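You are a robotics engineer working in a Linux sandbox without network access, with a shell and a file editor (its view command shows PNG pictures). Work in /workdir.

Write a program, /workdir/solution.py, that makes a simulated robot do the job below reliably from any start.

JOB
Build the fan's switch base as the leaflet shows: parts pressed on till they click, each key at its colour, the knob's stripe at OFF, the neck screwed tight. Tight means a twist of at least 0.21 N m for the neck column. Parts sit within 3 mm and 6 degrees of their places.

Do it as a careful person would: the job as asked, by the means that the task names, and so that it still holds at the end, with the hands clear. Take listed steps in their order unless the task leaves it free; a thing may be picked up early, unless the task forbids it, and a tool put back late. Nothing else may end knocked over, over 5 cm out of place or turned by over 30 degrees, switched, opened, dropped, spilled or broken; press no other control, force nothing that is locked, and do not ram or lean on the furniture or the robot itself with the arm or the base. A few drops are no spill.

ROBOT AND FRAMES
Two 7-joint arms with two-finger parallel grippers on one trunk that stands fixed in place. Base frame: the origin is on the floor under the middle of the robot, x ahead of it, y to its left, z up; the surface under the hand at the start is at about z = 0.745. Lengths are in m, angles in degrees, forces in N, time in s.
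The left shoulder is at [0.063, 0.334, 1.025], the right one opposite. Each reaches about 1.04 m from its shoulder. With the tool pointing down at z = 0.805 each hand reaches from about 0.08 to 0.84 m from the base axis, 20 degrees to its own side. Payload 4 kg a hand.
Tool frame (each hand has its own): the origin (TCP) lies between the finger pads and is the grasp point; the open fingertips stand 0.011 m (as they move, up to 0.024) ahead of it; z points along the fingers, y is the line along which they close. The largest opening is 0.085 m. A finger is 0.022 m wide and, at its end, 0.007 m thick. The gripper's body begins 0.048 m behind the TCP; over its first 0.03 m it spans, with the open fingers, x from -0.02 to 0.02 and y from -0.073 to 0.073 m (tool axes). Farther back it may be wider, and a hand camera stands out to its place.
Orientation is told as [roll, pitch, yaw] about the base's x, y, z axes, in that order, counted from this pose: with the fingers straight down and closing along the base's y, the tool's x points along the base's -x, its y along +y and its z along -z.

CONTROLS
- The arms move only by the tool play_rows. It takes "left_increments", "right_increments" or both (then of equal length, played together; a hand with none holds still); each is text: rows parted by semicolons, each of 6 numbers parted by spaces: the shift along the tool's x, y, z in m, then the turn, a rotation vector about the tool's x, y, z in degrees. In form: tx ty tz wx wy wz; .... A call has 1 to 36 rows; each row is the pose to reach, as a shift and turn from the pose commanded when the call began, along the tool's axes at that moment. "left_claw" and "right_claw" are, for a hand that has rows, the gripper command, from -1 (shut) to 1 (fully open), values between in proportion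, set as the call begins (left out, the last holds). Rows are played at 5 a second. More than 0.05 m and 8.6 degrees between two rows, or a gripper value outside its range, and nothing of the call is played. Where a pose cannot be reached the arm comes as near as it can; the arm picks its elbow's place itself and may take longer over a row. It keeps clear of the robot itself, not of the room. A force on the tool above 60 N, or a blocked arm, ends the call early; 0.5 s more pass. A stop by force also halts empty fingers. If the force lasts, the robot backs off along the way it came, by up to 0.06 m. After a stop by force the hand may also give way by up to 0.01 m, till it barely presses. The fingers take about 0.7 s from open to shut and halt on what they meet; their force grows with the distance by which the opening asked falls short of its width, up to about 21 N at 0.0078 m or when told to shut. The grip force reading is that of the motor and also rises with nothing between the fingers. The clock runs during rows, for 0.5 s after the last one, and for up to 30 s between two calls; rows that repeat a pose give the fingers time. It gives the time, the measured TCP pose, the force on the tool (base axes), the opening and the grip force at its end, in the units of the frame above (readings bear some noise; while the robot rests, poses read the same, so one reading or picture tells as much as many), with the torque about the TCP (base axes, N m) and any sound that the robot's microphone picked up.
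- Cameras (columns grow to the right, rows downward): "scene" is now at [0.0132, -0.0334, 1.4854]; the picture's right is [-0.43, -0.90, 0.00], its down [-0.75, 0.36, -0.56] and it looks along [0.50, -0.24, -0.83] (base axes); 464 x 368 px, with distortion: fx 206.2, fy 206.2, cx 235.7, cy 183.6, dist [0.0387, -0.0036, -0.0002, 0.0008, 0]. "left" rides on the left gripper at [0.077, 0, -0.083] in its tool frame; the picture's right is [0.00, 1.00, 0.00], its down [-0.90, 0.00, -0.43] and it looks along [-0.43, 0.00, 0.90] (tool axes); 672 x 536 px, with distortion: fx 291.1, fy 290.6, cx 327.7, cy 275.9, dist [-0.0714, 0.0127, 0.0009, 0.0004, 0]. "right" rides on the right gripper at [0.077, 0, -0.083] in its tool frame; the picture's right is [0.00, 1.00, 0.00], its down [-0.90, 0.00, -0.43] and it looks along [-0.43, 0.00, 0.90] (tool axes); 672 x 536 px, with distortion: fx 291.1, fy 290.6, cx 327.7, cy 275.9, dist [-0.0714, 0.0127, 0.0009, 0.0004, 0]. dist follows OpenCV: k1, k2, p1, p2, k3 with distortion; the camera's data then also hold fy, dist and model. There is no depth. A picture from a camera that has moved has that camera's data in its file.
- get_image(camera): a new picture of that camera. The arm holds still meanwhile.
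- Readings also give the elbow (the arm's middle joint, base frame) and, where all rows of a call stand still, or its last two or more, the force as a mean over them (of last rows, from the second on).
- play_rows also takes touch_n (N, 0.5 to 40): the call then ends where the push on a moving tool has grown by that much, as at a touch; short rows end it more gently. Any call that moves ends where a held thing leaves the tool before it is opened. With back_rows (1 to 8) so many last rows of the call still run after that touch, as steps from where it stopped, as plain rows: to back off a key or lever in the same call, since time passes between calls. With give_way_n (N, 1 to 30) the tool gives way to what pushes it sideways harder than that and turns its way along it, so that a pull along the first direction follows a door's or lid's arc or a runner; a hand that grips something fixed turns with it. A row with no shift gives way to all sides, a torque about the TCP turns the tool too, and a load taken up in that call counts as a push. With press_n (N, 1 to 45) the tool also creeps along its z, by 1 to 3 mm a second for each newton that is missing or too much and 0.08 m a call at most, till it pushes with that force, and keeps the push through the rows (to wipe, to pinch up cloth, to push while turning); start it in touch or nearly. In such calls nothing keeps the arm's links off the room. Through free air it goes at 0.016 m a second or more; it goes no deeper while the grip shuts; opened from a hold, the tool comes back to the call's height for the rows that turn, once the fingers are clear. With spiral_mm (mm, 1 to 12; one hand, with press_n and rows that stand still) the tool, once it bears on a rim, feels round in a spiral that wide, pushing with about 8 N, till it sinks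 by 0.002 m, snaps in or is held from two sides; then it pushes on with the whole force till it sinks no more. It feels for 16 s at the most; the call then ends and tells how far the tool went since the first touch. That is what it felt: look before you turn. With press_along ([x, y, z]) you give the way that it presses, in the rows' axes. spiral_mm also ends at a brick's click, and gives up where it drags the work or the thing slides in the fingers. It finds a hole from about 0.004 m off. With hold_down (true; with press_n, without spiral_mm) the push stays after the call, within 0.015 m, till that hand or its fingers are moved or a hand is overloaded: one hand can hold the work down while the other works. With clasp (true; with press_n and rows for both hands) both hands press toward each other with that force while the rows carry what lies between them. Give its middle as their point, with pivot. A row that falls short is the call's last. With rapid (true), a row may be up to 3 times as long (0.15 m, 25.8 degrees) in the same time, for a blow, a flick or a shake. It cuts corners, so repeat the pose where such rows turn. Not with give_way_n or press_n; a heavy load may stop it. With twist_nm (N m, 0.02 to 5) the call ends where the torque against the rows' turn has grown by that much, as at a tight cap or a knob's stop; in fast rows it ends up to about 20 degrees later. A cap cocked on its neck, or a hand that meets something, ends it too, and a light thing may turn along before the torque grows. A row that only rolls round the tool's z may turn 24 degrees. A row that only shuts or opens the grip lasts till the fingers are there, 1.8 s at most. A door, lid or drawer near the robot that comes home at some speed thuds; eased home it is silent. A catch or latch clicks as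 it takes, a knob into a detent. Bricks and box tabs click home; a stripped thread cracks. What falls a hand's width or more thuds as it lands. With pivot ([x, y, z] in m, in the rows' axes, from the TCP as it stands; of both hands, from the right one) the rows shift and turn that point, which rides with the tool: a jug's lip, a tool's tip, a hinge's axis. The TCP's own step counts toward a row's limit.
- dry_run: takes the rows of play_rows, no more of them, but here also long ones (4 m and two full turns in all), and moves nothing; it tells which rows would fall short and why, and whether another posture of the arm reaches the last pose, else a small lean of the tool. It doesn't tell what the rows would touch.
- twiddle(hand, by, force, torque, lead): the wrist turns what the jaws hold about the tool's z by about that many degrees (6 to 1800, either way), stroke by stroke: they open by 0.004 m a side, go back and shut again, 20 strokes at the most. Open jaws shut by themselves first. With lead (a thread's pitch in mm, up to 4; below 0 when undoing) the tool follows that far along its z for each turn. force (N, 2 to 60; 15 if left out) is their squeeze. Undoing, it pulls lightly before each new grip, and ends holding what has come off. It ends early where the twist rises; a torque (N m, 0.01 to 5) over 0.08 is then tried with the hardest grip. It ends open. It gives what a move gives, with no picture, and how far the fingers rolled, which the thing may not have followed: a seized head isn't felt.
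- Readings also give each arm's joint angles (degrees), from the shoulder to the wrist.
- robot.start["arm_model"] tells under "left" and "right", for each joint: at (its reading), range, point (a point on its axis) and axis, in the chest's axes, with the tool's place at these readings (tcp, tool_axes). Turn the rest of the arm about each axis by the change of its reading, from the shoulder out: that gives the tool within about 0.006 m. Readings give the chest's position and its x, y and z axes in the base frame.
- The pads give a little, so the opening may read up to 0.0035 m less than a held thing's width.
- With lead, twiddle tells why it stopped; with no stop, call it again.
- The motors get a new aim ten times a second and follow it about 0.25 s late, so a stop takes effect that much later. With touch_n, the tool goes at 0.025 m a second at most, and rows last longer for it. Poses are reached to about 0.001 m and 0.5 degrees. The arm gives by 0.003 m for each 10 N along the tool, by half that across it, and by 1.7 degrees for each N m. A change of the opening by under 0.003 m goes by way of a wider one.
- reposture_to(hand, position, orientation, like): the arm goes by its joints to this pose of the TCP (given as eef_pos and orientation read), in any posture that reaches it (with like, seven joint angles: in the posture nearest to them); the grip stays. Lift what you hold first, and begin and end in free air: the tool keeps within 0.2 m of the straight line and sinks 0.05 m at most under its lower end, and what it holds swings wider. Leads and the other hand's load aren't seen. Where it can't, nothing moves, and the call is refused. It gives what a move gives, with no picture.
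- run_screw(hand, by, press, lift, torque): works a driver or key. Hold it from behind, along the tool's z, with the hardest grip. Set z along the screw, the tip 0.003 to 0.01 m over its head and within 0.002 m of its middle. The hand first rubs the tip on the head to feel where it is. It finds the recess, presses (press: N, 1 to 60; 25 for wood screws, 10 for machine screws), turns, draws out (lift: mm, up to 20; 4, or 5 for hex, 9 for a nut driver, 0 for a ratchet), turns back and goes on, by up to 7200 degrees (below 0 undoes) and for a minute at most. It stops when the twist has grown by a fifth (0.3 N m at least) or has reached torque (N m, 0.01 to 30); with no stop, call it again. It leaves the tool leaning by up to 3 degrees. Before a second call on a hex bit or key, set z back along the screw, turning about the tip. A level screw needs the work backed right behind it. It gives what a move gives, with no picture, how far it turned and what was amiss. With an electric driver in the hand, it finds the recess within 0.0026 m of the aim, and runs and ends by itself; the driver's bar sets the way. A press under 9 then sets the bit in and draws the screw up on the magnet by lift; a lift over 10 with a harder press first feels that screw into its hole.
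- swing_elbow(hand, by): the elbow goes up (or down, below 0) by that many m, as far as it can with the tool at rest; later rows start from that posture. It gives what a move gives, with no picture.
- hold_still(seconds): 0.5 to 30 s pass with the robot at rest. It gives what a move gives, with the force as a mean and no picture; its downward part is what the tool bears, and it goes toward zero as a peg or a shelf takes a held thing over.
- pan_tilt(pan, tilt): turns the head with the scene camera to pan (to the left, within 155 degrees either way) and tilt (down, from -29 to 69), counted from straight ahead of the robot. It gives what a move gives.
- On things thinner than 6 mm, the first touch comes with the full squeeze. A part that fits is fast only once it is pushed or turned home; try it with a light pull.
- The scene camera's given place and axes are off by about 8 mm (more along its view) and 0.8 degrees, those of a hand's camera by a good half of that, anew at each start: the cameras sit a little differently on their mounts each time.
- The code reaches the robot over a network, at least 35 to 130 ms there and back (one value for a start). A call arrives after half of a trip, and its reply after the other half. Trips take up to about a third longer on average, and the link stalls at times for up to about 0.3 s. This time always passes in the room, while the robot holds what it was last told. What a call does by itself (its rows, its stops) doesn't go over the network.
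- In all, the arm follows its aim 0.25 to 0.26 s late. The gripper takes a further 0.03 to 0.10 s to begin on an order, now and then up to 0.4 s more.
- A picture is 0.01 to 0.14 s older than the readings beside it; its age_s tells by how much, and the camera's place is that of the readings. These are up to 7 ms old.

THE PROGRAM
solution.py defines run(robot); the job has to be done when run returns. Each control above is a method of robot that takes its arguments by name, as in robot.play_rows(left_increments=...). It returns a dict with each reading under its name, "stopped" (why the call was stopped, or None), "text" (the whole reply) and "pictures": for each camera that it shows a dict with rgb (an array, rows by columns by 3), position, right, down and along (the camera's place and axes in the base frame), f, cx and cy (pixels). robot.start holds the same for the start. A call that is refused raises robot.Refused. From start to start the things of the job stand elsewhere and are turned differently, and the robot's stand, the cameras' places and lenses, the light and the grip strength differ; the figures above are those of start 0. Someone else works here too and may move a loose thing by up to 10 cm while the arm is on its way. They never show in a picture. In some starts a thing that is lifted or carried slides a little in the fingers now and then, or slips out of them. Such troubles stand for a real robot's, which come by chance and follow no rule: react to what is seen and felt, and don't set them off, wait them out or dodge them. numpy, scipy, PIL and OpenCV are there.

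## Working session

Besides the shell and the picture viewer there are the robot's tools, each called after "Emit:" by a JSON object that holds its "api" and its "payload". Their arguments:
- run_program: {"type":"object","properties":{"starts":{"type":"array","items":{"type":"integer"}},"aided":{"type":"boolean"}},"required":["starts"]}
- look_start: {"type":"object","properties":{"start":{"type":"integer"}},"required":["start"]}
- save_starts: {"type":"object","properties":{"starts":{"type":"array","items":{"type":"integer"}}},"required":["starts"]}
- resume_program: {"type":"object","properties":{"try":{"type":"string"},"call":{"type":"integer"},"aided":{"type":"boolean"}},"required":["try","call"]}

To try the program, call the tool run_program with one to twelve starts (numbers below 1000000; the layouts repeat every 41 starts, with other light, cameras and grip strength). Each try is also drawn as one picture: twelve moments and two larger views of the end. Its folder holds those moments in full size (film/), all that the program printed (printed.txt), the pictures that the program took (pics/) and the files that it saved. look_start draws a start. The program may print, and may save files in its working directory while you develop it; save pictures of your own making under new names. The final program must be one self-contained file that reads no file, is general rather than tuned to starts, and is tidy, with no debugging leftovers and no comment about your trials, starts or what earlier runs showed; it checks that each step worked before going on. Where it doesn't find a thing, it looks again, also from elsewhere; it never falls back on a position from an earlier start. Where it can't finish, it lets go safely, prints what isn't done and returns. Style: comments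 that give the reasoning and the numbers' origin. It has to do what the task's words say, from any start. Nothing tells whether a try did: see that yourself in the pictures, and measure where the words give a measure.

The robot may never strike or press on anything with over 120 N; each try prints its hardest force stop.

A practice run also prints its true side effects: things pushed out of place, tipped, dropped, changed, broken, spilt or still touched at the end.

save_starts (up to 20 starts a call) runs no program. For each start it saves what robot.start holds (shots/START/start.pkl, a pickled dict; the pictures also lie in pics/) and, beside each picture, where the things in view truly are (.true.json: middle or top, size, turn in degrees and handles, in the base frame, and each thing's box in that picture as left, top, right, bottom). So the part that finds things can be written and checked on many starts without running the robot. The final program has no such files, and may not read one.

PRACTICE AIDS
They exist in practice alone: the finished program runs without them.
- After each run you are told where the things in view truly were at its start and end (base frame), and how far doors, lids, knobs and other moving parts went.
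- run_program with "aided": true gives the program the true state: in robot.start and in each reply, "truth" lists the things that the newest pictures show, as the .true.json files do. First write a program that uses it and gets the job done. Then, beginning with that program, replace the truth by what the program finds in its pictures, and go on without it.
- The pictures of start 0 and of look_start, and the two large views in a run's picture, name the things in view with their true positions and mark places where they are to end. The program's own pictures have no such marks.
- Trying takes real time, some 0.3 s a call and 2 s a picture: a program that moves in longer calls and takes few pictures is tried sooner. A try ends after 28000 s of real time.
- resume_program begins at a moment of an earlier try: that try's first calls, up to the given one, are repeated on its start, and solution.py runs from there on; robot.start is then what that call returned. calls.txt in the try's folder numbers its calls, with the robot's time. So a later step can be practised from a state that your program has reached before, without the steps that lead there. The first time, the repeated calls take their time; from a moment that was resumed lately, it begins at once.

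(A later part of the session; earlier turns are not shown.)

```bash
cd /workdir; cat src/40_scene.py
```

```text
# ----------------------------------------------------------------------------------------------
# Finding things: try many poses against the colours in the pictures, then fit the best to the edges
# ----------------------------------------------------------------------------------------------
AREA = np.array([[0.25, -0.9], [1.1, 0.3]])         # the part of the bench that the right arm can work on
REACH = 1.02                                        # and how far from its shoulder, measured level
UNSURE = 0.35                                       # the score of a pose that no picture shows
FOUND, SURE = 0.55, 0.7                             # scores at which a thing counts as found, and as beyond doubt
SHARP = 0.55                                        # a share of its edges that bare wood never yields (0.4 at the most)
CLOTH = ("yellow", "green")                         # the clothes that lie on the bench
FLAT, RESTING, LOOSE = (3, 3, 0, 0, 0, 10), (3, 3, 1, 2, 2, 10), (3, 3, 3, 5, 5, 10)      # doubts about a pose, see `fit`
UPRIGHT, OVERTURNED = np.eye(3), turn(EX, 180)
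ON_SIDES = [turn(EX, 90), turn(EX, -90), turn(EY, 90), turn(EY, -90)]


class Thing:
    """Something on the bench. `rests` are the ways in which it can lie, `period` the turn about its
    own z after which it looks the same (0 if it is round)."""

    def __init__(self, name, shape, rests=(UPRIGHT,), period=360):
        self.name, self.shape, self.rests, self.period = name, shape, rests, period
        self.T = None           # its pose, while it is known
        self.tint = shape.solids[0].tint
        self.astray = False     # it was lost from the fingers, or is in the foot: it may lie on anything, at any slant

    @property
    def middle(self):
        return apply(self.T, self.shape.middle)

    def resting(self, T):
        """The way of lying that this pose is nearest to. A round thing can lie on any line of its side."""
        up = T[2, :3]
        if self.period or abs(up[2]) > 0.7:
            return max([UPRIGHT, OVERTURNED] + ON_SIDES, key=lambda rest: rest[2] @ up)
        return align(up * [1, 1, 0], EZ)

    def likest(self, T, other):
        """Of the poses that look the same as T, the one nearest to the other."""
        spin, step = heading(T[:3, :3].T @ other[:3, 0]), self.period or 0.01
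        return T @ pose(R=turn(EZ, step * round(spin / step)))

    def apart(self, T, lift=0.0):
        """How far its farthest corner, lifted so, is from where the pose T would have it."""
        return np.linalg.norm(apply(self.T, self.shape.rough) + lift - apply(T, self.shape.rough), axis=1).max()


def grid(low, high, cell):
    return np.stack(np.meshgrid(*(np.arange(a, b, cell) for a, b in zip(low, high)), indexing="ij"), -1)


def at_height(xy, z):
    return np.concatenate([xy, np.broadcast_to(z, xy.shape[:-1])[..., None]], -1)


def place_all(poses, points):
    return points @ poses[:, :3, :3].transpose(0, 2, 1) + poses[:, None, :3, 3]


class Evidence:
    """What one picture says about one thing, given where the other things stand. Their pixels do
    not count against it, as they may hide it, nor for it if they are of its colour."""

    def __init__(self, view, thing, others):
        self.view, self.thing = view, thing
        cover = np.zeros(view.free.shape, np.uint8)
        for other in others:
            view.outline(apply(other.T, other.shape.corners), 2, cover)
        for other in others:
            alike = thing.tint == other.tint or other.shape is LEAFLET
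            for piece in [other.shape] if alike else other.shape.solids + other.shape.marks:
                if alike or piece.tint in (thing.tint, "grey", None):
                    view.outline(apply(other.T, piece.corners), 2, cover, 2)
                elif piece.tint == other.tint == "white":       # the panel, once on, hides the inside of the foot
                    view.outline(apply(other.T, piece.corners[len(piece.corners) // 2:]), 0, cover, 1)
        self.usable, self.bare = view.free & (cover < 2), view.free & (cover == 0)
        # Round the thing there should be wood, cloth or another thing, and least of all its own colour.
        odd = (255 - functools.reduce(np.maximum, map(view.tint, ("wood", "shade") + CLOTH))) // 2 * self.bare
        self.amiss = np.where(view.free, np.maximum(view.tint(thing.tint) * self.usable, odd), 50)

    def read(self, pixels, tint):
        """How well these pixels have the tint, and how far that is to be trusted (both 0 to 1)."""
        match = look_up(self.view.tint(tint), pixels) / 255 * look_up(self.usable, pixels)
        return match, np.maximum(look_up(self.bare, pixels), match)

    def weigh(self, poses):
        """For each pose: what speaks for it, and the share of it that the picture shows. The thing's
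        colours inside its outline speak for it, anything amiss just outside against it."""
        view, shape = self.view, self.thing.shape
        points, normals, tints, shares = shape.paint
        sight = view.pose[:3, 3] - place_all(poses, shape.middle[None])[:, 0]
        facing = shares[(np.einsum("nij,ni->nj", poses[:, :3, :3], sight) @ SIGHTS.T).argmax(1)]
        pixels = view.project(place_all(poses, points))
        # An upright face mirrors the bench, and may look just like the shadow at its foot.
        mirrors = (poses[:, 2, :3] @ normals.T < 0.5) * look_up(view.tint("shade"), pixels) / 255
        gain, shown = 0, 0
        for k in set(tints):
            match, trust = self.read(pixels[:, tints == k], list(TINTS)[k])
            match = np.maximum(match, 0.8 * mirrors[:, tints == k] * (self.thing.tint in ("dark", "brown")) * (trust == 1))
            gain += (facing[:, tints == k] * trust * (match - UNSURE)).sum(1)
            shown += (facing[:, tints == k] * trust).sum(1)
        corners = view.project(place_all(poses, shape.rough))
        ways = circle(1, n=16)
        hull = np.take_along_axis(corners, (corners @ ways.T).argmax(1)[..., None], 1)
        hull += ways * np.maximum(2.5, 0.15 * shape.radius * view.f / np.linalg.norm(sight, axis=1))[:, None, None]
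        sides = np.roll(hull, -1, 1) - hull
        beyond = np.mean([look_up(self.amiss, hull + s * sides) for s in (0.17, 0.5, 0.83)], 0) / 255
        lengths = np.linalg.norm(sides, axis=2)
        framed = (facing * look_up(view.free, pixels)).sum(1)
        return gain - shown * (beyond * lengths).sum(1) / lengths.sum(1), 0.6 * shown + 0.4 * framed


def score(evidence, poses):
    """How well each pose agrees with all the pictures: about 0.9 for the true one."""
    middle = apply(poses[0], evidence[0].thing.shape.middle)
    weights = np.array([1 / np.linalg.norm(e.view.pose[:3, 3] - middle) for e in evidence])
    gain, shown = np.tensordot(weights / weights.max(), np.array([e.weigh(poses) for e in evidence]), 1)
    return UNSURE + gain / (shown + 0.1)


class Scene:
    """What is known of the bench."""

    def __init__(self, foot, others):
        self.foot, self.things = foot, [foot] + others
        self.deck = 10 * MM                                     # the height of the foot's floor, later of its panel
        self.board = None
        self.cloth = np.zeros((0, 3))                           # points on the clothes
        self.bench, self.beyond = np.zeros((0, 2)), np.zeros((0, 2))     # points on bare wood, and off the bench

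    def others(self, *left_out):
        return [thing for thing in self.things if thing.T is not None and thing not in left_out]

    def off_board(self, xy):
        """How far these points lie beyond the board's edge (below 0 on it), and the way out there."""
        if self.board is None:
            return np.ones(xy.shape[:-1]), np.broadcast_to(EX, xy.shape[:-1] + (3,))
        sides = BOARD.solids[0]
        beyond = apply(inv(self.board), at_height(xy, TABLE)) @ sides.normals[:4].T - sides.offsets[:4]
        return beyond.max(-1), sides.normals[beyond.argmax(-1)] @ self.board[:3, :3].T

    def floor(self, xy, pad=0.0):
        return TABLE + BOARD_THICKNESS * (self.off_board(xy)[0] < pad)

    def support(self, thing, xy):
        """The height at which the thing would come to rest at these points."""
        if not thing.astray:
            return self.floor(xy)
        in_foot = np.abs(apply(inv(self.foot.T), at_height(xy, TABLE))[..., :2]) < FOOT_HULL.hi[:2]
        return np.where(in_foot.all(-1), self.foot.T[2, 3] + self.deck, self.floor(xy))

    def settle(self, thing, turns, xy):
        """The poses in which a thing, turned so, comes to rest with its middle over these points.
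        With its middle just past the board's edge it leans from there down to the bench."""
        shape = thing.shape
        corners = (shape.corners - shape.middle) @ turns.transpose(0, 2, 1)
        height = -corners[..., 2].min(1)
        beyond, out = self.off_board(xy)
        along = np.einsum("nki,ni->nk", corners, out)
        along = np.where(corners[..., 2] < 3.2 * MM - height[:, None], along, 0)
        ahead, behind = along.max(1), -along.min(1)
        tilt = np.zeros(len(xy))
        for _ in range(4):
            run = beyond + ahead * np.cos(tilt) - height * np.sin(tilt)
            tilt = np.arctan2(BOARD_THICKNESS, np.maximum(run, 0.011)) * (beyond > 0) * (beyond < behind)
        turns = Rotation.from_rotvec(np.cross(EZ, out) * tilt[:, None]).as_matrix() @ turns
        poses = np.tile(np.eye(4), (len(xy), 1, 1))
        poses[:, :3, :3], poses[:, :2, 3] = turns, xy - (turns @ shape.middle)[:, :2]
        poses[:, 2, 3] = self.support(thing, xy) - (turns[:, 2] @ shape.corners.T).min(1)
        return poses

    def seeds(self, thing, evidence, low, high):
        """The places where a patch of the thing's colour and size stands out."""
        size = np.sort(thing.shape.hi - thing.shape.lo)
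        cell = np.clip(size[1] / 6, 0.003, 0.012)
        places = grid(low, high, cell)
        places = at_height(places, np.maximum(self.support(thing, places), TABLE + BOARD_THICKNESS) + size[0] / 2)
        match, trust = np.sum([e.read(e.view.project(places), thing.tint) for e in evidence], 0)
        plan, spot = (match / (trust + 0.3)).astype(np.float32), 0.3 * np.sqrt(size[1] * size[2]) / cell
        plan, long = cv2.GaussianBlur(plan, (0, 0), spot), int(4 * thing.shape.radius / cell) | 1
        # Whatever runs on for twice the thing's length is a wall or an edge.
        plan -= np.maximum(*(cv2.morphologyEx(plan, cv2.MORPH_OPEN, np.ones(line)) for line in ((1, long), (long, 1))))
        plan *= np.linalg.norm(places[..., :2] - evidence[0].view.hand.shoulder[:2], axis=2) < REACH
        peaks = (plan == cv2.dilate(plan, np.ones((int(4 * spot) | 1,) * 2))) & (plan > max(0.04, 0.25 * plan.max()))
        return places[peaks][np.argsort(-plan[peaks])[:7]]

    def guesses(self, thing, evidence, seed):
        """The best poses round a seed, one for each way of lying and each sector of its heading."""
        shape, rng, kept = thing.shape, np.random.default_rng(0), []
        span = 3 if shape.radius > 0.04 else 2         # on a long thing the seed may lie far from the middle
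        spots = seed[:2] + grid((-span, -span), (span + 1, span + 1), 1).reshape(-1, 2) * 0.16 * shape.radius
        for rest in thing.rests:
            period = thing.period if abs(rest[2, 2]) > 0.5 else 360
            for sector in range(0, max(period, 1), 90):
                yaws = np.arange(sector, sector + 90, 15) if period else np.zeros(1)
                kept.append([rest, np.c_[np.tile(spots, (len(yaws), 1)), np.repeat(yaws, len(spots))]])
        for round_ in range(4):         # keep the better half, and look closer round each one's best
            rests = np.concatenate([np.tile(rest, (len(tries), 1, 1)) for rest, tries in kept])
            tries = np.concatenate([tries for _, tries in kept])
            poses = self.settle(thing, Rotation.from_rotvec(np.radians(tries[:, 2:]) * EZ).as_matrix() @ rests, tries[:, :2])
            scores = score(evidence, poses)
            groups = np.split(np.arange(len(tries)), len(kept))
            best = sorted((i[scores[i].argmax()] for i in groups), key=lambda i: -scores[i])
            best = [i for i in best[:max(6, len(best) // 2)] if scores[i] > scores[best[0]] - 0.25]
            if scores[best[0]] < UNSURE:
                break
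            scatter = np.array([0.1 * shape.radius, 0.1 * shape.radius, 7]) / 1.7 ** round_
            kept = [[rests[i], tries[i] + np.r_[np.zeros((1, 3)), rng.normal(size=(39, 3))] * scatter] for i in best]
        return [(scores[i], poses[i]) for i in best]

    def tumbled(self, thing, evidence, guesses):
        """Shake each guess free of its support, ever more gently, toward the poses that score best."""
        shape, rng = thing.shape, np.random.default_rng(0)
        for size in 0.75 ** np.arange(8):
            better = []
            for _, T in guesses:
                middle = apply(T, shape.middle)
                steps = rng.normal(size=(120, 6)) * size * [0.005, 0.005, 0.009, 0.35, 0.35, 0.2]
                poses = np.array([T] + [nudged(T, step, middle) for step in steps])
                poses[:, 2, 3] += np.maximum(TABLE - place_all(poses, shape.rough)[..., 2].min(1), 0)
                scores = score(evidence, poses)
                better.append((scores.max(), poses[scores.argmax()]))
            guesses = sorted(better, key=lambda guess: -guess[0])[:max(4, len(better) - 1)]
        return guesses

    def blends(self, thing, T):
        """Whether the thing would lie on a ground of its own colour, as the white key does on the panel."""
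        alike = thing.tint == self.foot.tint == "white"
        return alike and self.support(thing, apply(T, thing.shape.middle)[:2]) > TABLE + 0.02

    def by_outline(self, thing, views):
        """There it shows only as a bright top amid its own shadow. Gives the poses in which that is plainest."""
        spots = at_height(grid((-88, -78), (89, 79), 2).reshape(-1, 2) * MM, self.deck)
        rim = np.array([(side, along)[::way] for side in (-1, 1) for along in (-0.7, -0.25, 0.25, 0.7) for way in (1, -1)])
        guesses = []
        for rest, yaw in itertools.product(thing.rests, range(0, 180, 12)):
            size, steps = np.abs(rest) @ (thing.shape.hi - thing.shape.lo), 0
            rims = np.array([at_height(rim * (size[:2] / 2 + pad), size[2]) for pad in (-2.5 * MM, 1.5 * MM)])
            for view in views:
                inner, outer = view.project(apply(self.foot.T, spots[:, None] + rims[:, None] @ turn(EZ, yaw).T))
                step = np.clip((sample(view.tone, inner) - sample(view.tone, outer)).mean(2) / 12, -1, 1)
                steps += (view.shows(inner) * (step + 2 * (look_up(view.tint(thing.tint), inner) / 255 - 1))).mean(1)
            xy = apply(self.foot.T, spots[steps.argmax()])[None, :2]
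            guesses.append((steps.max(), self.settle(thing, (self.foot.T[:3, :3] @ turn(EZ, yaw) @ rest)[None], xy)[0]))
        return [T for _, T in sorted(guesses, key=lambda guess: -guess[0])[:6]]

    def evidence(self, thing, views):
        return [Evidence(view, thing, self.others(thing)) for view in views]

    def agreement(self, thing, T, view):
        return score(self.evidence(thing, [view]), T[None])[0]

    def stands_out(self, thing, T, view):
        """Whether its edges alone show the thing to be there. Glare can wash out the colour of its top."""
        return self.refine(thing, T, [view], (2, 1.5), FLAT)[1] > SHARP

    def search(self, thing, views, near=None, within=0.0):
        """The thing's best pose in these pictures and its score, or (None, 0)."""
        evidence, found = self.evidence(thing, views), []
        low, high = AREA if near is None else (near[:2] + side * (within + thing.shape.radius) for side in (-1, 1))
        for seed in self.seeds(thing, evidence, low, high):
            showing = nearest(evidence, seed, thing.shape.radius)
            guesses = self.guesses(thing, showing, seed) if showing else []
            if thing.astray and showing[1:] and guesses[0][0] > UNSURE:
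                guesses = guesses[:2] + self.tumbled(thing, showing, guesses)
            found += [(s, T, showing) for s, T in guesses]
        if thing.T is not None and (showing := nearest(evidence, thing.middle, thing.shape.radius)):
            found.append((score(showing, thing.T[None])[0] + 0.05, thing.T, showing))
        found.sort(key=lambda f: -f[0])

        def polished(T, showing):
            reaches = (6, 4, 3, 2, 1.5, 1.5)[2 * (thing.shape.radius < 0.05):]
            doubt = LOOSE if thing.astray and showing[1:] else RESTING
            T, edges = self.refine(thing, T, [e.view for e in showing], reaches, doubt)
            # By edges alone a true fit finds 0.7 or more, a false one up to 0.54: FOUND belongs halfway between.
            merit = edges - 0.07 if self.blends(thing, T) else score(showing, T[None])[0]
            return merit + 0.6 * edges + 0.03 * (T[2, 2] > 0.7), T, merit, showing      # in doubt, it stands upright

        upright = [i for i, (_, T, _) in enumerate(found) if T[2, 2] > 0.7][:2]       # too likely to drop on colour alone
        fits = [polished(T, showing) for i, (s, T, showing) in enumerate(found)
                if s > UNSURE and (i in upright or i < 6 and s > found[0][0] - 0.15)]
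        if self.blends(thing, self.foot.T) and (showing := nearest(evidence, self.foot.middle, self.foot.shape.radius)):
            fits += [polished(T, showing) for T in self.by_outline(thing, [e.view for e in showing])]
        if not fits:
            return None, 0
        _, T, _, showing = max(fits, key=lambda f: f[0])
        if thing.period == 360:         # the other way round it has much the same outline
            half_turn = turn(thing.resting(T)[2] @ T[:3, :3].T, 180)
            fits.append(polished(turned(T, half_turn, apply(T, thing.shape.middle)), showing))
        best, rng = max(fits, key=lambda f: f[0]), np.random.default_rng(0)
        for _ in range(60 if thing.astray and showing[1:] else 0):      # so free a fit is apt to stick on the wrong edges
            step = rng.normal(size=6) * np.r_[2, 2, 5, np.array([6, 6, 3]) / thing.shape.radius] * MM
            T = nudged(best[1], step, apply(best[1], thing.shape.middle))
            best = max(best, polished(T, showing), key=lambda f: f[0])
        return best[1:3]

    def find_leaflet(self, foot, views):
        """Its lower edge is a line as long as the sheet with wood before it and paper behind."""
        best = (0.25, None)
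        for yaw in range(-30, 31, 2):
            frame = pose(np.r_[foot.T[:2, 3], TABLE], foot.T[:3, :3] @ turn(EZ, yaw))
            places = apply(frame, at_height(grid((-0.5, 0.06), (0.5, 0.36), 0.004), 0.0))
            seen = [(view, view.project(places)) for view in views]
            count = sum(view.shows(pixels) for view, pixels in seen) + 0.1
            wood, paper = (sum(look_up(view.tint(tint), pixels) / 255 * view.shows(pixels) for view, pixels in seen) / count
                           for tint in ("wood", "white"))
            edge = (wood[:, :-3] * paper[:, 3:]).astype(np.float32)
            sheet, longer = (cv2.blur(edge, (1, cells), borderType=cv2.BORDER_CONSTANT) for cells in (105, 125))
            line = 3 * sheet - 2 * longer           # 105 cells are the sheet's 0.42 m; the line has to end there
            i, j = np.unravel_index(line.argmax(), line.shape)
            best = max(best, (line[i, j], pose(places[i, j + 2], frame[:3, :3])), key=lambda b: b[0])
        if best[1] is not None:
            return fit(LEAFLET, best[1], views, (8, 5, 3, 2), (10, 5, 0, 0, 0, 2), axes=best[1][:3, :3])[0]

    def map_bench(self, views):
        """Tell bare wood from cloth and from the void beyond the bench's edges."""
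        places = at_height(grid(AREA[0] - 0.05, AREA[1] + 0.15, 0.01), TABLE + BOARD_THICKNESS / 2)
        wood, cloth, count = np.zeros((3,) + places.shape[:2])
        for view in views:
            cover = np.zeros(view.free.shape, np.uint8)
            for thing in self.others():
                view.outline(apply(thing.T, thing.shape.corners), 4, cover)
            pixels = view.project(places)
            seen = look_up(view.free & (cover == 0), pixels)
            wood += seen * look_up(view.tint("wood"), pixels) / 255
            cloth += seen * np.max([look_up(view.tint(tint), pixels) for tint in CLOTH], 0) / 255
            count += seen
        disc = cv2.getStructuringElement(cv2.MORPH_ELLIPSE, (3, 3))
        odd = cv2.morphologyEx((wood < 0.6 * count).astype(np.uint8), cv2.MORPH_OPEN, disc) > 0
        self.bench, self.beyond = places[::2, ::2, :2][(~odd & (count > 0))[::2, ::2]], places[odd][:, :2]
        # A heap of cloth is up to 0.11 m high, and no steeper than about 50 degrees from its rim.
        heap = cv2.morphologyEx((cloth > 0.5 * count).astype(np.uint8), cv2.MORPH_OPEN, disc)
        inward = 0.01 * cv2.distanceTransform(heap, cv2.DIST_L2, 3)
        self.cloth = at_height(places[..., :2], TABLE + np.minimum(0.005 + 1.2 * inward, 0.11))[heap > 0]

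    def hiding(self, thing, T, *left_out):
        """The things near enough to hide some of this one."""
        return [(other.shape, other.T) for other in self.others(thing, *left_out)
                if np.linalg.norm(other.middle - T[:3, 3]) < other.shape.radius + thing.shape.radius + 0.05]

    def refine(self, thing, T, views, reaches, doubt):
        return fit(thing.shape, T, views, reaches, doubt, self.hiding(thing, T))

    def measure(self, thing, T, views):
        """The last word on a pose. If the thing lies flat, its height and tilt are known better than
        pictures can tell; otherwise (on the board's edge, on cloth) they are fitted too."""
        loose, share = self.refine(thing, T, views, (3, 2, 1.5, 1.5), LOOSE if views[1:] else RESTING)
        middle = apply(loose, thing.shape.middle)
        levelled = align(loose[:3, :3] @ thing.resting(loose)[2], EZ) @ loose[:3, :3]
        flat = self.settle(thing, levelled[None], middle[None, :2])[0]
        if angle(flat[2, :3], thing.resting(loose)[2]) < 0.1 and self.support(thing, middle[:2]) == self.floor(middle[:2]):
            flat, flat_share = self.refine(thing, flat, views, (3, 2, 1.5, 1.5), FLAT)
            if flat_share > share - 0.08 - 0.17 * (angle(flat[2, :3], loose[2, :3]) < 10 and not thing.astray):
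                return flat
        return loose


def nearest(evidence, place, radius, count=4):
    """The pictures that show this place best."""
    around = at_height(place[:2] + circle(0.7 * radius, n=8), place[2])
    worth = [e.view.shows(e.view.project(around)).mean() / np.linalg.norm(e.view.pose[:3, 3] - place) for e in evidence]
    return [evidence[i] for i in np.argsort(worth)[::-1][:count] if worth[i] > 0.3 * max(worth)]
```

```bash
cd /workdir; sed -n 1,270p src/70_job.py
```

```text
# ----------------------------------------------------------------------------------------------
# Keeping track of the bench
# ----------------------------------------------------------------------------------------------
SHIFTED = (3, 3, 0, 0, 0, 2)        # how far off a guess of the foot's pose may be, see `fit`
FOOT_SEEN = 0.42                    # the share of its edges: a true fit finds 0.45 to 0.8, one off along an axis under 0.4


class Lookout:
    """Moves the working hand about and keeps the scene up to date from its pictures."""

    def __init__(self, hand, parts):
        self.hand = hand
        self.foot, self.leaflet = Thing("foot", FOOT), Thing("leaflet", LEAFLET)
        # Big things are sought first: once found, they explain the look-alikes on them.
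        self.loose = sorted(parts, key=lambda part: -np.prod(part.shape.hi - part.shape.lo))
        self.scene = Scene(self.foot, [self.leaflet] + self.loose)

    def go(self, goal, opening=None):
        hand, room = self.hand, Room(self.scene, self.hand.load)
        for last_resort in (False, True):
            if last_resort:
                hand.untangle()
            rows = route(hand, room, goal, max(hand.width, opening or 0))
            if hand.set_elbow_for(rows):
                return hand.move(rows, opening)
        raise Trouble("the arm has no safe posture for the way there")

    def picture_from(self, T):
        self.go(T, None if self.hand.load else OPEN)
        return self.hand.picture()

    def look(self, place, size, side=0, left_out=()):
        """A picture of a place, a little aslant; `side` is how far round from the robot's side."""
        sight = leaning(heading(place - self.hand.shoulder) + side, 30 if side else 15)
        return self.picture_from(viewpoint(self.hand, self.scene, place, size, sight, left_out))

    def survey(self, offset=0):
        """Up to six overlapping pictures of the whole bench, from above the leaflet's height."""
        views = []
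        for radius, distance, lean, bearings in ((0.46, 0.38, 0, (-28, 8, 44)), (0.8, 0.4, 24, (34, 6, -22))):
            for bearing in np.add(bearings, offset):
                place = np.r_[self.hand.shoulder[:2], TABLE] + turn(EZ, bearing) @ EX * radius
                T = viewing(place, distance, tool_axes(180 + bearing, leaning(bearing, lean)))
                if self.hand.way(self.hand.aim, T):
                    views.append(self.picture_from(T))
        return views

    def get_bearings(self):
        """Find everything. The foot's many edges, seen from four sides, also tell how the camera
        sits on the hand, which takes the error of later fits from about 6 mm down to 0.5."""
        hand, scene, foot = self.hand, self.scene, self.foot
        for offset in (0, 9, -9):
            hand.mount_error = np.eye(4)
            views = self.survey(offset)
            places = at_height(grid((0.4, -0.7), (0.9, 0.05), 0.005), TABLE).reshape(-1, 3)        # mostly bare wood
            seen = [(view, view.project(places)) for view in views]
            hand.wood = np.median(np.vstack([look_up(view.rgb, pixels)[view.shows(pixels)] for view, pixels in seen]), 0)
            T = scene.search(Thing("foot", FOOT_HULL, period=180), views)[0]
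            if T is None:
                continue
            T = pose(np.r_[T[:2, 3], TABLE + BOARD_THICKNESS], turn(EZ, heading(T[:3, 0])))
            for yaw, lean, distance in ((95, 22, 0.25), (170, -18, 0.25), (265, 22, 0.25), (225, -10, 0.22)):
                axes = tool_axes(yaw, leaning(yaw, lean))
                views.append(self.picture_from(viewing(T[:3, 3] + 0.02 * EZ, distance, axes)))
            T = fit(FOOT_HULL, T, views, (16, 12, 8, 5, 3, 3), (20, 20, 0, 0, 0, 10), tint="teal", calibrate=hand)[0]
            T = best_fit(fit(FOOT, T @ pose(R=turn(EZ, yaw)), views[-4:], (2,), (1, 1, 0, 0, 0, 1)) for yaw in (0, 180))[0]
            T, share = fit(FOOT, T, views, (2, 2, 1.5, 1.5, 1.5, 1.5), (10, 10, 0, 0, 0, 5), calibrate=hand)
            if share > 0.45:
                break
        else:
            raise Trouble("the foot is not to be found")
        foot.T, hand.rack = T, RACK + T[:3, 3] * [1, 1, 0]
        scene.board = fit(BOARD, shifted(T, -BOARD_THICKNESS * EZ), views, (4, 3, 2), (10, 10, 0, 0, 0, 3))[0]
        self.leaflet.T = scene.find_leaflet(foot, views)
        self.search_missing(views)
        scene.map_bench(views)

    def search_missing(self, views):
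        for part in self.loose:
            if part.T is None:
                T, merit = self.scene.search(part, views)
                part.T = T if merit > FOUND - 0.1 else None         # a close look has the last word

    def spot(self, part, views):
        """Find a part anew in these close pictures, the last being the newest. Says whether it lies as
        was thought; its pose becomes None if it is not there at all."""
        scene, before = self.scene, part.T
        T, merit = scene.search(part, views, part.middle, 0.012)
        sharp = T is not None and scene.stands_out(part, T, views[-1])
        if T is not None and not sharp and scene.agreement(part, T, views[-1]) < UNSURE + 0.1:
            merit = 0
        newest = views if part.astray else views[-1:]
        if merit < (FOUND if sharp else SURE) and (wider := scene.search(part, newest, part.middle, 0.13))[1] > merit + 0.05:
            (T, merit), views = wider, newest
        part.T = part.right_way_round(scene.measure(part, T, views), views) if merit > FOUND else None
        return part.T is not None and part.apart(before) < 0.004

    def check_others(self, view, busy):
        """Someone may have moved a part: drop those that this picture shows to be gone, and seek them in it."""
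        scene = self.scene
        for part in [part for part in self.loose if part is not busy and part.T is not None]:
            if scene.agreement(part, part.T, view) < 0.15 and not scene.stands_out(part, part.T, view):
                T, merit = scene.search(part, [view], part.middle, 0.13)
                part.T = T if merit > FOUND else None

    def find(self, part, thorough):
        """Look at a part from near by, seeking it ever farther if it is not where it was. Gives the pictures.
        One will do for a part that stands upright on the bench. It takes three to tell the height and slant
        of a stray one, and to be sure that one has fallen over."""
        last = None if part.T is None else part.T.copy()
        wider = [(0, 0.13, None), (90, 0.1, None), (-90, 0.1, None)]
        for side, size, offset in [(0, 0, None)] + wider + [(0, 0, offset) for offset in (0, 12, -12)]:
            if offset is not None:
                self.search_missing(self.survey(offset))
            elif size and last is not None:
                part.T = last
                self.spot(part, [self.look(part.middle, size, side, [part])])
            for _ in range(3):
                if part.T is None:
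                    break
                aimed_at, thorough = part.middle, thorough or part.astray or part.T[2, 2] < 0.7
                sides = (side + 100, side - 100, side) if thorough else (side,)
                views = [self.look(aimed_at, part.shape.radius, each, [part]) for each in sides]
                self.check_others(views[-1], part)
                self.spot(part, views)
                if part.T is not None and np.linalg.norm(part.middle - aimed_at) < 0.04 and (thorough or part.T[2, 2] > 0.7):
                    return views
            part.T = None
        raise Trouble("it is not to be found")

    def fit_foot(self, views, T, shape=None, left_out=None):
        """The foot stands loose and shifts as parts go in. Its edges run only 3 mm apart, so the fit is begun
        from several places round T, and in doubt from ever more along each of its axes. Gives the pose and
        the share of its edges that were found."""
        shape, hiding = shape or self.foot.shape, self.scene.hiding(self.foot, T, self.hand.load, left_out)
        line = 3 * MM * np.arange(-8, 9)[:, None]
        for offsets in [np.vstack([[0, 0], circle(3 * MM, n=6)])] + 2 * [line * [1, 0], line * [0, 1]]:
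            T = best_fit(fit(shape, T @ pose(np.r_[xy, 0]), views, (3, 2), SHIFTED, hiding) for xy in offsets)[0]
            T, share = fit(shape, T, views, (2, 1.5, 1.5), SHIFTED, hiding)
            if share > FOOT_SEEN + 0.08:
                break
        return T, share

    def track_foot(self, view):
        """Fit the foot in this close picture; in doubt, seek it from higher up. Says whether the close fit holds."""
        foot = self.foot
        T, share = self.fit_foot([view], foot.T)
        if share > FOOT_SEEN:
            foot.T = T
            return True
        self.hand.slide(0.07 * EZ)
        for side in (0, 90, -90):
            views, starts = [self.look(foot.middle, 0.15, side, [foot])], [foot.T]
            if (T := self.scene.search(foot, views, foot.middle, 0.13)[0]) is not None:
                starts.append(pose(np.r_[T[:2, 3], self.scene.floor(T[:2, 3])], turn(EZ, heading(T[:3, 0]))))
            T, share = best_fit(self.fit_foot(views, start) for start in starts)
            if share > FOOT_SEEN:
                close, share = self.fit_foot([view], T)
                agreed = share > 0.25 and gap(close, T) < 0.003
                foot.T = close if agreed else T
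                return agreed
        raise Trouble("the foot is not to be found")

    def add_to_foot(self, part, seat):
        self.foot.shape = self.foot.shape.joined(part.shape, seat)
        if part.shape is PANEL:
            self.foot.tint, self.scene.deck = "white", seat[2, 3] + 8.8 * MM
        self.loose.remove(part)
        self.scene.things.remove(part)


# ----------------------------------------------------------------------------------------------
# The job
# ----------------------------------------------------------------------------------------------
CLICK_FORCES = (12, 16)     # N. Parts click at 8 to 12 N, and slide in the fingers from about 19
TIGHT = (0.28, 0.28, 0.28, 0.25, 0.23)      # N m: a third above the 0.21 asked, about what the pads can pass on
PITCH = 1.25                # mm, of the neck's thread


class Job:
    """The right hand reaches everything, so it does all the work and the left keeps out of its way."""

    def __init__(self, robot):
        readings = dict(robot.start)
        self.hand, self.idle = Hand(robot, "right", readings), Hand(robot, "left", readings)
        self.inside, self.keys, self.outside = make_parts()
        self.to_do = self.inside + self.keys + self.outside
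        self.lookout = Lookout(self.hand, self.to_do)
        self.scene, self.foot, self.go = self.lookout.scene, self.lookout.foot, self.lookout.go
        self.landmarks, self.held_width = None, 0.0         # how the held part looked, and how wide it was, when taken

    def build(self):
        for hand in (self.idle, self.hand):         # first up, over anything that may be on the bench
            if hand.aim[2, 3] < 1.04:
                hand.slide((1.05 - hand.aim[2, 3]) * EZ, 0.04)
        self.idle.move(route(self.idle, Room(self.scene), pose((0.3, 0.42, 1.1), tool_axes(80)), OPEN))
        self.lookout.get_bearings()
        for part in self.inside:
            self.assemble(part)
        self.read_key_places()
        outer = [key for key in self.keys if self.levers(key)]
        for part in outer:
            self.assemble(part)
        self.click_together(outer)
        for part in [key for key in self.keys if key not in outer] + self.outside:
            self.assemble(part)

    def assemble(self, part):
        """Take a part and fit it. Each time it is put down for a better grasp, or lost, is one try."""
        troubled = False
        for _ in range(16):
            try:
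                grasp = self.take(part, troubled)
                if grasp.seat is not None and self.seat(part, grasp):
                    if self.finish(part, grasp.seat):
                        self.to_do.remove(part)
                    self.lookout.add_to_foot(part, grasp.seat)
                    return
                self.put_down(part, grasp.rest)
            except SETBACKS as trouble:
                print(f"{part.name}: {trouble}")
                troubled = True
                self.back_off()
        raise Trouble(f"the {part.name} could not be fitted")

    # --- taking and putting down ---
    def take(self, part, thorough):
        hand, lookout, shunned = self.hand, self.lookout, part.shunned
        views = lookout.find(part, thorough)
        for _ in range(3):          # a last look from just above it, as it may have been moved meanwhile
            part.shunned = shunned
            grasp = choose_grasp(hand, self.scene, part, self.foot.T)
            part.shunned = shunned + [grasp.at(part.T)]         # till the part is in hand
            up = grasp.way_up(part.T) * self.rise_over(part, grasp.at(part.T), grasp.opening)
            self.go(hand.drawn_in(shifted(grasp.at(part.T), up)), grasp.opening)
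            views = views[-3:] + [hand.picture()]
            if lookout.spot(part, views):
                break
            if part.T is None or part.apart(hand.aim @ inv(grasp.tool), up) > 0.02:
                raise Trouble("it is no longer where it was")
        else:
            raise Trouble("it is not clear how it lies")
        T = grasp.at(part.T)
        over = hand.drawn_in(shifted(T, 0.8 * up))
        hand.play(between(hand.aim, over, 0.004) + between(over, T, 0.004), touch_n=4)
        miss = apply(inv(T), hand.pose[:3, 3])
        if np.linalg.norm(miss) > 3.5 * MM:
            raise Trouble("the fingers met something on their way down")
        hand.set_opening(0)
        if not -0.004 < hand.width - grasp.grip.width < (0.035 if grasp.skew else 0.003):
            hand.set_opening(grasp.opening)
            raise Trouble("the fingers did not close on its faces")
        # The fingers centre it between them; along their faces it stays as far off as they landed.
        hand.load, hand.held_at = part, shifted(inv(grasp.tool), -apply(inv(T), hand.pose[:3, 3]) * [1, 0, 1])
        part.astray, part.shunned, self.held_width = True, [], hand.width
        self.note_hold()
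        hand.slide(0.025 * EZ, 0.01)
        return grasp

    def rise_over(self, part, T, opening):
        """How far the hand must rise from T for its fingertips to be well above the part."""
        tips = apply(T, np.c_[rectangle(-0.011, 0.011, -opening / 2, opening / 2), np.full(4, fingertip(opening))])
        return max(apply(part.T, part.shape.corners)[:, 2].max() - tips[:, 2].min() + 0.012, 0.03)

    def open_round(self, part):
        """Open the fingers as wide as there is room for."""
        hand, room = self.hand, Room(self.scene, part)
        openings = np.minimum(hand.width + np.array([14, 9, 6, 4.5]) * MM, OPEN)
```

```bash
cd /workdir; sed -n 271,560p src/70_job.py
```

```text
        hand.set_opening(next((w for w in openings if room.beside(hand.pose, w) > MM), openings[-1]))

    def leave(self, part):
        """Draw the open fingers off the part the way they came."""
        hand = self.hand
        hand.unload()
        hand.slide(unit(EZ - hand.aim[2, 1] * hand.aim[:3, 1]) * self.rise_over(part, hand.aim, hand.width), 0.012)

    def put_down(self, part, rest):
        hand = self.hand
        if self.lower_to(shifted(choose_rest(hand, self.scene, part, rest), 0.010 * EZ)):
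            hand.feel(-0.032 * EZ, 2, 0.002)
        self.open_round(part)
        self.leave(part)
        part.astray = False

    def lower_to(self, T):
        """Carry the held part to there. It may slide down the fingers on the way, so it comes in
        high and goes the last stretch by feel. Says whether it got there untouched."""
        hand = self.hand
        self.go(hand.drawn_in(shifted(T, 0.025 * EZ)))
        return not hand.play([hand.drawn_in(T) for T in between(hand.aim, T, 0.003)], touch_n=3)

    def back_off(self):
        """After trouble: get clear, and put down what is still held."""
        hand = self.hand
        try:
            hand.play(between(hand.aim, shifted(hand.aim, np.clip(TABLE + 0.18 - hand.aim[2, 3], 0.002, 0.04) * EZ), 0.008))
            if hand.load:
                self.put_down(hand.load, UPRIGHT)
        except SETBACKS:
            if hand.load:           # no better place: set it down on whatever is below
                hand.feel(-0.15 * EZ, 2, 0.004)
                self.open_round(hand.load)
                self.leave(hand.load)

    # --- fitting ---
    def seat(self, part, grasp):
        """Bring the held part down into its place. False if it is better put down and taken anew."""
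        hand = self.hand

        def over_seat(height, aside=0.0):
            return shifted(self.foot.T @ grasp.seat @ inv(hand.held_at), height * EZ + aside * self.foot.T[:3, 1])

        for _ in range(3):
            # The panel would hide the foot from above its place, so the look is taken from before it.
            T, room = over_seat(part.catch + 0.010, -0.13 * (part.shape is PANEL)), Room(self.scene, part)
            while part.shape is PANEL and room.free(T, hand.width, part, hand.held_at) < 0.01:
                T = shifted(T, 0.01 * EZ)
            if not self.lower_to(T) or abs(hand.width - self.held_width) > 2.5 * MM:
                hand.held_at = shifted(hand.held_at, 0.015 * EZ)        # it has slid off its faces, or the foot was moved
                hand.slide(0.025 * EZ, 0.005)
                self.lookout.track_foot(hand.picture())
                return False
            view = hand.picture()
            if not self.check_hold(view):
                return False
            if self.lookout.track_foot(view):
                if gap(hand.aim, over_seat(part.catch + 0.010)) > 0.008:
                    self.go(over_seat(part.catch + 0.008))
                if self.insert(part, over_seat):
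                    return True
                hand.slide((part.catch + 0.010) * EZ, 0.003)
        return False

    def note_hold(self):
        """While the part still lies as it was found, note where its edges show: a point on either side
        of each, in tool axes, and the colour step between the two."""
        hand = self.hand
        view = hand.picture().with_load()
        if hand.load.shape is KNOB:
            hand.held_at = hand.held_at @ pose(R=turn(EZ, stripe_turn(view, hand.pose @ hand.held_at) or 0))
        _, points, rate, offset, strength = match_edges(view, hand.load.shape, hand.pose @ hand.held_at, 2.5)
        pixel = rate / (rate ** 2).sum(1, keepdims=True)
        pairs = np.array([points + (offset + side)[:, None] * pixel for side in (-0.7, 0.7)])[:, strength > 0.4]
        self.landmarks = apply(inv(hand.pose), pairs), colour_step(view, pairs[:, None])[0], hand.held_at

    def check_hold(self, view):
        """See whether those edges have moved. A part that has slid a little along the fingers, or a round one
        that has spun in them, is allowed for; says False if it has tipped or slid far. A slide along the
        line of sight hardly shows, so for a key, with its narrow socket, little is too far."""
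        hand, part = self.hand, self.hand.load
        pairs, before, hand.held_at = self.landmarks
        spun = stripe_turn(view, hand.pose @ hand.held_at) if part.shape is KNOB else 0
        if spun is None:
            return False
        # The ways in which it may have moved: mm along the tool's x and z, degrees about its y and z.
        ways = list(itertools.product(range(-3, 4), np.arange(0, 14, 0.5), (0, -2, 2, -4, 4, -7, 7, -10, 10, -15, 15), [0]))
        if part.shape is PANEL:
            ways += itertools.product((-1, 0, 1), range(5), [0], np.arange(-10, 10, 0.25))
        ways, pad = np.array(ways), (fingertip(hand.width) - 0.008) * EZ
        slides = np.array([shifted(turned(np.eye(4), turn(EY, tip) @ turn(EZ, spin - spun), pad), [x * MM, 0, z * MM])
                           for x, z, tip, spin in ways])
        now = colour_step(view, np.array([place_all(hand.pose @ slides, side) for side in pairs]))
        unlikely = np.abs(ways) @ [0.015, 0.002, 0.008, 0.008]          # weight draws a part down, and seldom aside
        merit = (np.minimum(now, before) / (before + 3)).sum(1) * (1 - unlikely)
        best, still = merit.argmax(), np.abs(ways).sum(1).argmin()
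        best = best if merit[best] > merit[still] + 3 + 0.04 * len(before) else still
        hand.held_at = slides[best] @ hand.held_at
        return abs(ways[best, 2]) < 3 and np.hypot(*ways[best, :2]) < (2 if part in self.keys else 7)

    def sink(self, part, over_seat):
        """Lower the part by feel. Where it lands on a rim, the hand feels round for the way in; that
        must not be done to a part that is in, as it would drag the foot along."""
        hand = self.hand
        down = 0.0075 if part.shape is NECK else 0.003      # the neck comes to rest on its thread, 4.5 mm up

        def height():
            return hand.pose[2, 3] - over_seat(0)[2, 3]

        start = over_seat(part.catch + 0.005)
        hand.play(between(hand.aim, start, 0.002) + [start], touch_n=2.5)
        for _ in range(3):
            if not hand.feel(-(height() + 0.006) * EZ, 2.5, 0.002) and not hand.clicks:
                return False
            if height() < down or hand.clicks:
                return True
            if height() > part.catch + 0.006:
                return False
            if not hand.play([hand.aim] * 4, press_n=8, spiral_mm=3) and height() > down + 0.0012:
                return False
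            if height() < down + 0.0012 or hand.clicks:
                return True
        return False

    def peck(self, part, over_seat):
        """Lower a key or the knob. Feeling round sideways may spring the part below out of its catches, so
        from a rim it is lifted and set down anew, at the likeliest spot that no landing has ruled out.
        The aim is good to about 1.2 mm, and a chamfer draws the part in from about as far."""
        hand, seat = self.hand, over_seat(0)
        spots = at_height(grid((-4, -4), (4.1, 4.1), 0.25), 0.0) * MM
        chance = np.exp(-(spots ** 2).sum(2) / (2 * (1.2 * MM) ** 2))
        over, rim, deepest = (part.catch + 0.003) * EZ, 0.0, np.inf
        for _ in range(16):
            lifted, start = shifted(hand.aim, max(seat[2, 3] + over[2] - hand.aim[2, 3], 0) * EZ), shifted(seat, over)
            rows = [lifted] + between(lifted, start, 0.002) + between(start, shifted(start, -(over[2] + 0.006) * EZ), 0.001)
            stopped = hand.play(rows, touch_n=3.5)          # with what the late stop adds, still short of the 8 N that click
            landed = (hand.pose - seat)[:3, 3]
            if not stopped or landed[2] > part.catch + 0.006:
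                return False
            if landed[2] < max(0.003, rim - 0.7 * part.catch):
                return True
            rim = max(rim, landed[2])
            if landed[2] < deepest - 0.3 * MM:      # on the chamfer, perhaps: push again from here
                over, deepest = landed, landed[2]
            else:
                ruled_out = max(1.1 * MM - (rim - landed[2]), 0.4 * MM)
                chance *= 1 - 0.97 * np.exp(-(np.abs(spots - landed)[..., :2].max(2) / ruled_out) ** 4)
                over, deepest = spots.reshape(-1, 3)[cv2.GaussianBlur(chance, (0, 0), 2).argmax()] + (rim + 0.002) * EZ, rim
        return False

    def levers(self, part):
        """An outer key, pressed by itself, levers the switch block out of its catches."""
        return part in self.keys and abs(part.seat[0]) > 0.03

    def insert(self, part, over_seat):
        """Lower the held part, push it home and open the fingers. False, with the part still held, if it has to
        be lifted off again: after a pop, only a push through a loose part takes the one below back into its catches."""
        hand, hand.clicks = self.hand, 0
        rides = part in self.keys or part.shape is KNOB
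        clicks = 1 + (rides and hand.sprung)
        if not (self.peck if rides else self.sink)(part, over_seat):
            return False
        if part.shape is NECK:
            return True
        if not self.levers(part):
            self.push(CLICK_FORCES[:1] if part.button is None else CLICK_FORCES, clicks)
        self.open_round(part)
        if part.button is not None and hand.clicks and hand.sprung and not self.levers(part):
            hand.set_opening(0)
            return False
        return True

    def finish(self, part, seat):
        """Leave the part and see that it is in: by its click, or else in a picture. Says whether it is done with."""
        hand = self.hand
        if part.shape is NECK:
            return self.screw(part)
        self.leave(part)
        clicked = hand.clicks and not hand.sprung and not self.levers(part)
        if not clicked or part.shape is KNOB:
            self.inspect(part, seat)
        if not clicked and part.button is not None and not self.levers(part):
            self.press_home(part, seat)
        return not self.levers(part)

    def push(self, forces, clicks):
        """Push down, harder each time, till so many clicks were heard. The arm gives 0.55 mm for each newton."""
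        hand = self.hand
        for force in forces:
            more = force - max(hand.reading("force")[2], 0)         # a call that ran out of rows leaves its push on
            if hand.clicks < clicks and more > 1:
                hand.feel(-(0.005 + 0.00055 * more) * EZ, more, 0.0012)

    def press(self, tips, opening, forces, clicks):
        """Push with the fingertips at this pose in the foot's frame."""
        hand = self.hand
        T = self.foot.T @ shifted(tips, fingertip(opening) * EZ)
        self.go(shifted(T, 0.03 * EZ))
        hand.move(between(hand.aim, shifted(T, 0.028 * EZ), 0.01) * 3, opening)
        hand.move(between(hand.aim, shifted(T, 0.006 * EZ), 0.008))
        hand.feel(-0.012 * EZ, 1.5, 0.001)
        self.push(forces, clicks)
        hand.slide(0.035 * EZ, 0.012)

    def press_home(self, part, seat):
        """Click a part in with the shut fingertips, which can push harder than a grip holds."""
        hand, hand.clicks = self.hand, 0
        for forces in ((16, 20), (20, 26), (26,)):
            self.press(pose(apply(seat, part.button), self.foot.T[:3, :3].T @ hand.aim[:3, :3]), 0.0, forces, 1)
            if hand.clicks and not hand.sprung:
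                return
            self.inspect(part, seat)
        raise Trouble("it does not click")

    def click_together(self, keys):
        """The outer keys were only set on. Pressed at once, one under each fingertip, they have no leverage
        on the block. Should it spring out all the same, the next key takes it home again."""
        hand, hand.clicks = self.hand, 0
        tops = [key.seat + key.button for key in keys]
        clicks = len(keys) + hand.sprung
        for tips, opening in ((np.mean(tops, 0), 0.080), (np.mean(tops, 0), 0.080), (tops[0], 0.0), (tops[1], 0.0)):
            self.press(pose(tips, tool_axes(-90)), opening, (20, 26, 32) if opening else CLICK_FORCES, clicks)
            if hand.clicks >= len(keys):
                self.to_do = [part for part in self.to_do if part not in keys]
                return
            self.lookout.track_foot(hand.picture())

    def screw(self, neck):
        """Turn the neck down its thread, some four turns, and say whether it came tight. One call manages
        about two turns. Should the pads slip before the first torque is reached, a lower one will do."""
        hand, turned_by, tight = self.hand, 0, False
        hand.unload()
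        for torque in TIGHT:
            reply = hand.call("twiddle", hand=hand.name, by=max(1700 - turned_by, 200), force=30, torque=torque,
                              lead=1.2 * PITCH)
            turned_by += reply["fingers rolled"]
            if "twist" in (reply["stopped"] or ""):
                if tight := turned_by > 900:
                    break
                hand.call("twiddle", hand=hand.name, by=-60, force=30)      # too soon: ease a crossed thread
        hand.aim = hand.pose
        hand.set_opening(0.045)
        hand.slide(self.rise_over(neck, hand.aim, hand.width) * EZ, 0.012)
        return tight

    def inspect(self, part, seat):
        """A picture from where the hand is: the part has to be in its place in the foot."""
        view = self.hand.picture()
        T, share = self.lookout.fit_foot([view], self.foot.T, self.foot.shape.joined(part.shape, seat), part)
        self.foot.T = T if share > FOOT_SEEN else self.foot.T
        part.T, edges = self.scene.refine(part, self.foot.T @ seat, [view], (3, 2, 1.5), (2, 2, 0, 0, 0, 3))
        colours = self.scene.agreement(part, part.T, view)          # says nothing where it is of the foot's colour
        if colours < FOUND and (colours < 0.2 or edges < 0.35) or part.apart(self.foot.T @ seat) > 0.003:
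            raise Trouble("it is not in its place")

    def read_key_places(self):
        """Each key goes above the patch of its colour on the panel."""
        places = np.array([(x, COLOUR_MARK_Y, 38.8) for x in KEY_PLACES]) * MM
        spots = places[:, None] + at_height(grid((-8, -2), (9, 3), 2).reshape(-1, 2), 0.0) * MM
        for side in (0, 60, -60):
            view = self.lookout.look(apply(self.foot.T, places.mean(0)), 0.08, side, [self.foot])
            if self.lookout.track_foot(view):
                pixels = view.project(apply(self.foot.T, spots))
                match = np.mean([look_up(view.tint(key.tint), pixels) / 255 * view.shows(pixels) for key in self.keys], 2)
                order = max(itertools.permutations(range(4)), key=lambda order: match[range(4), order].sum())
                if np.sort(match[range(4), order])[1] > 0.5:        # three clear patches settle the fourth
                    for key, i in zip(self.keys, order):
                        key.seat[0] = places[i, 0]
                    return
        raise Trouble("the colours on the panel cannot be read")

    def withdraw(self):
        """Leave the work with the hand empty and well clear of it."""
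        if self.hand.load:
            self.back_off()
        self.go(pose(self.hand.shoulder + [0.4, -0.12, 0], tool_axes(170)), OPEN)


def run(robot):
    job = Job(robot)
    for step in (job.build, job.withdraw):
        try:
            step()
        except SETBACKS as trouble:
            print(f"Stopped: {trouble}.")
    print("Not fitted: " + ", ".join(part.name for part in job.to_do) + "." if job.to_do else "The switch base is built.")
```

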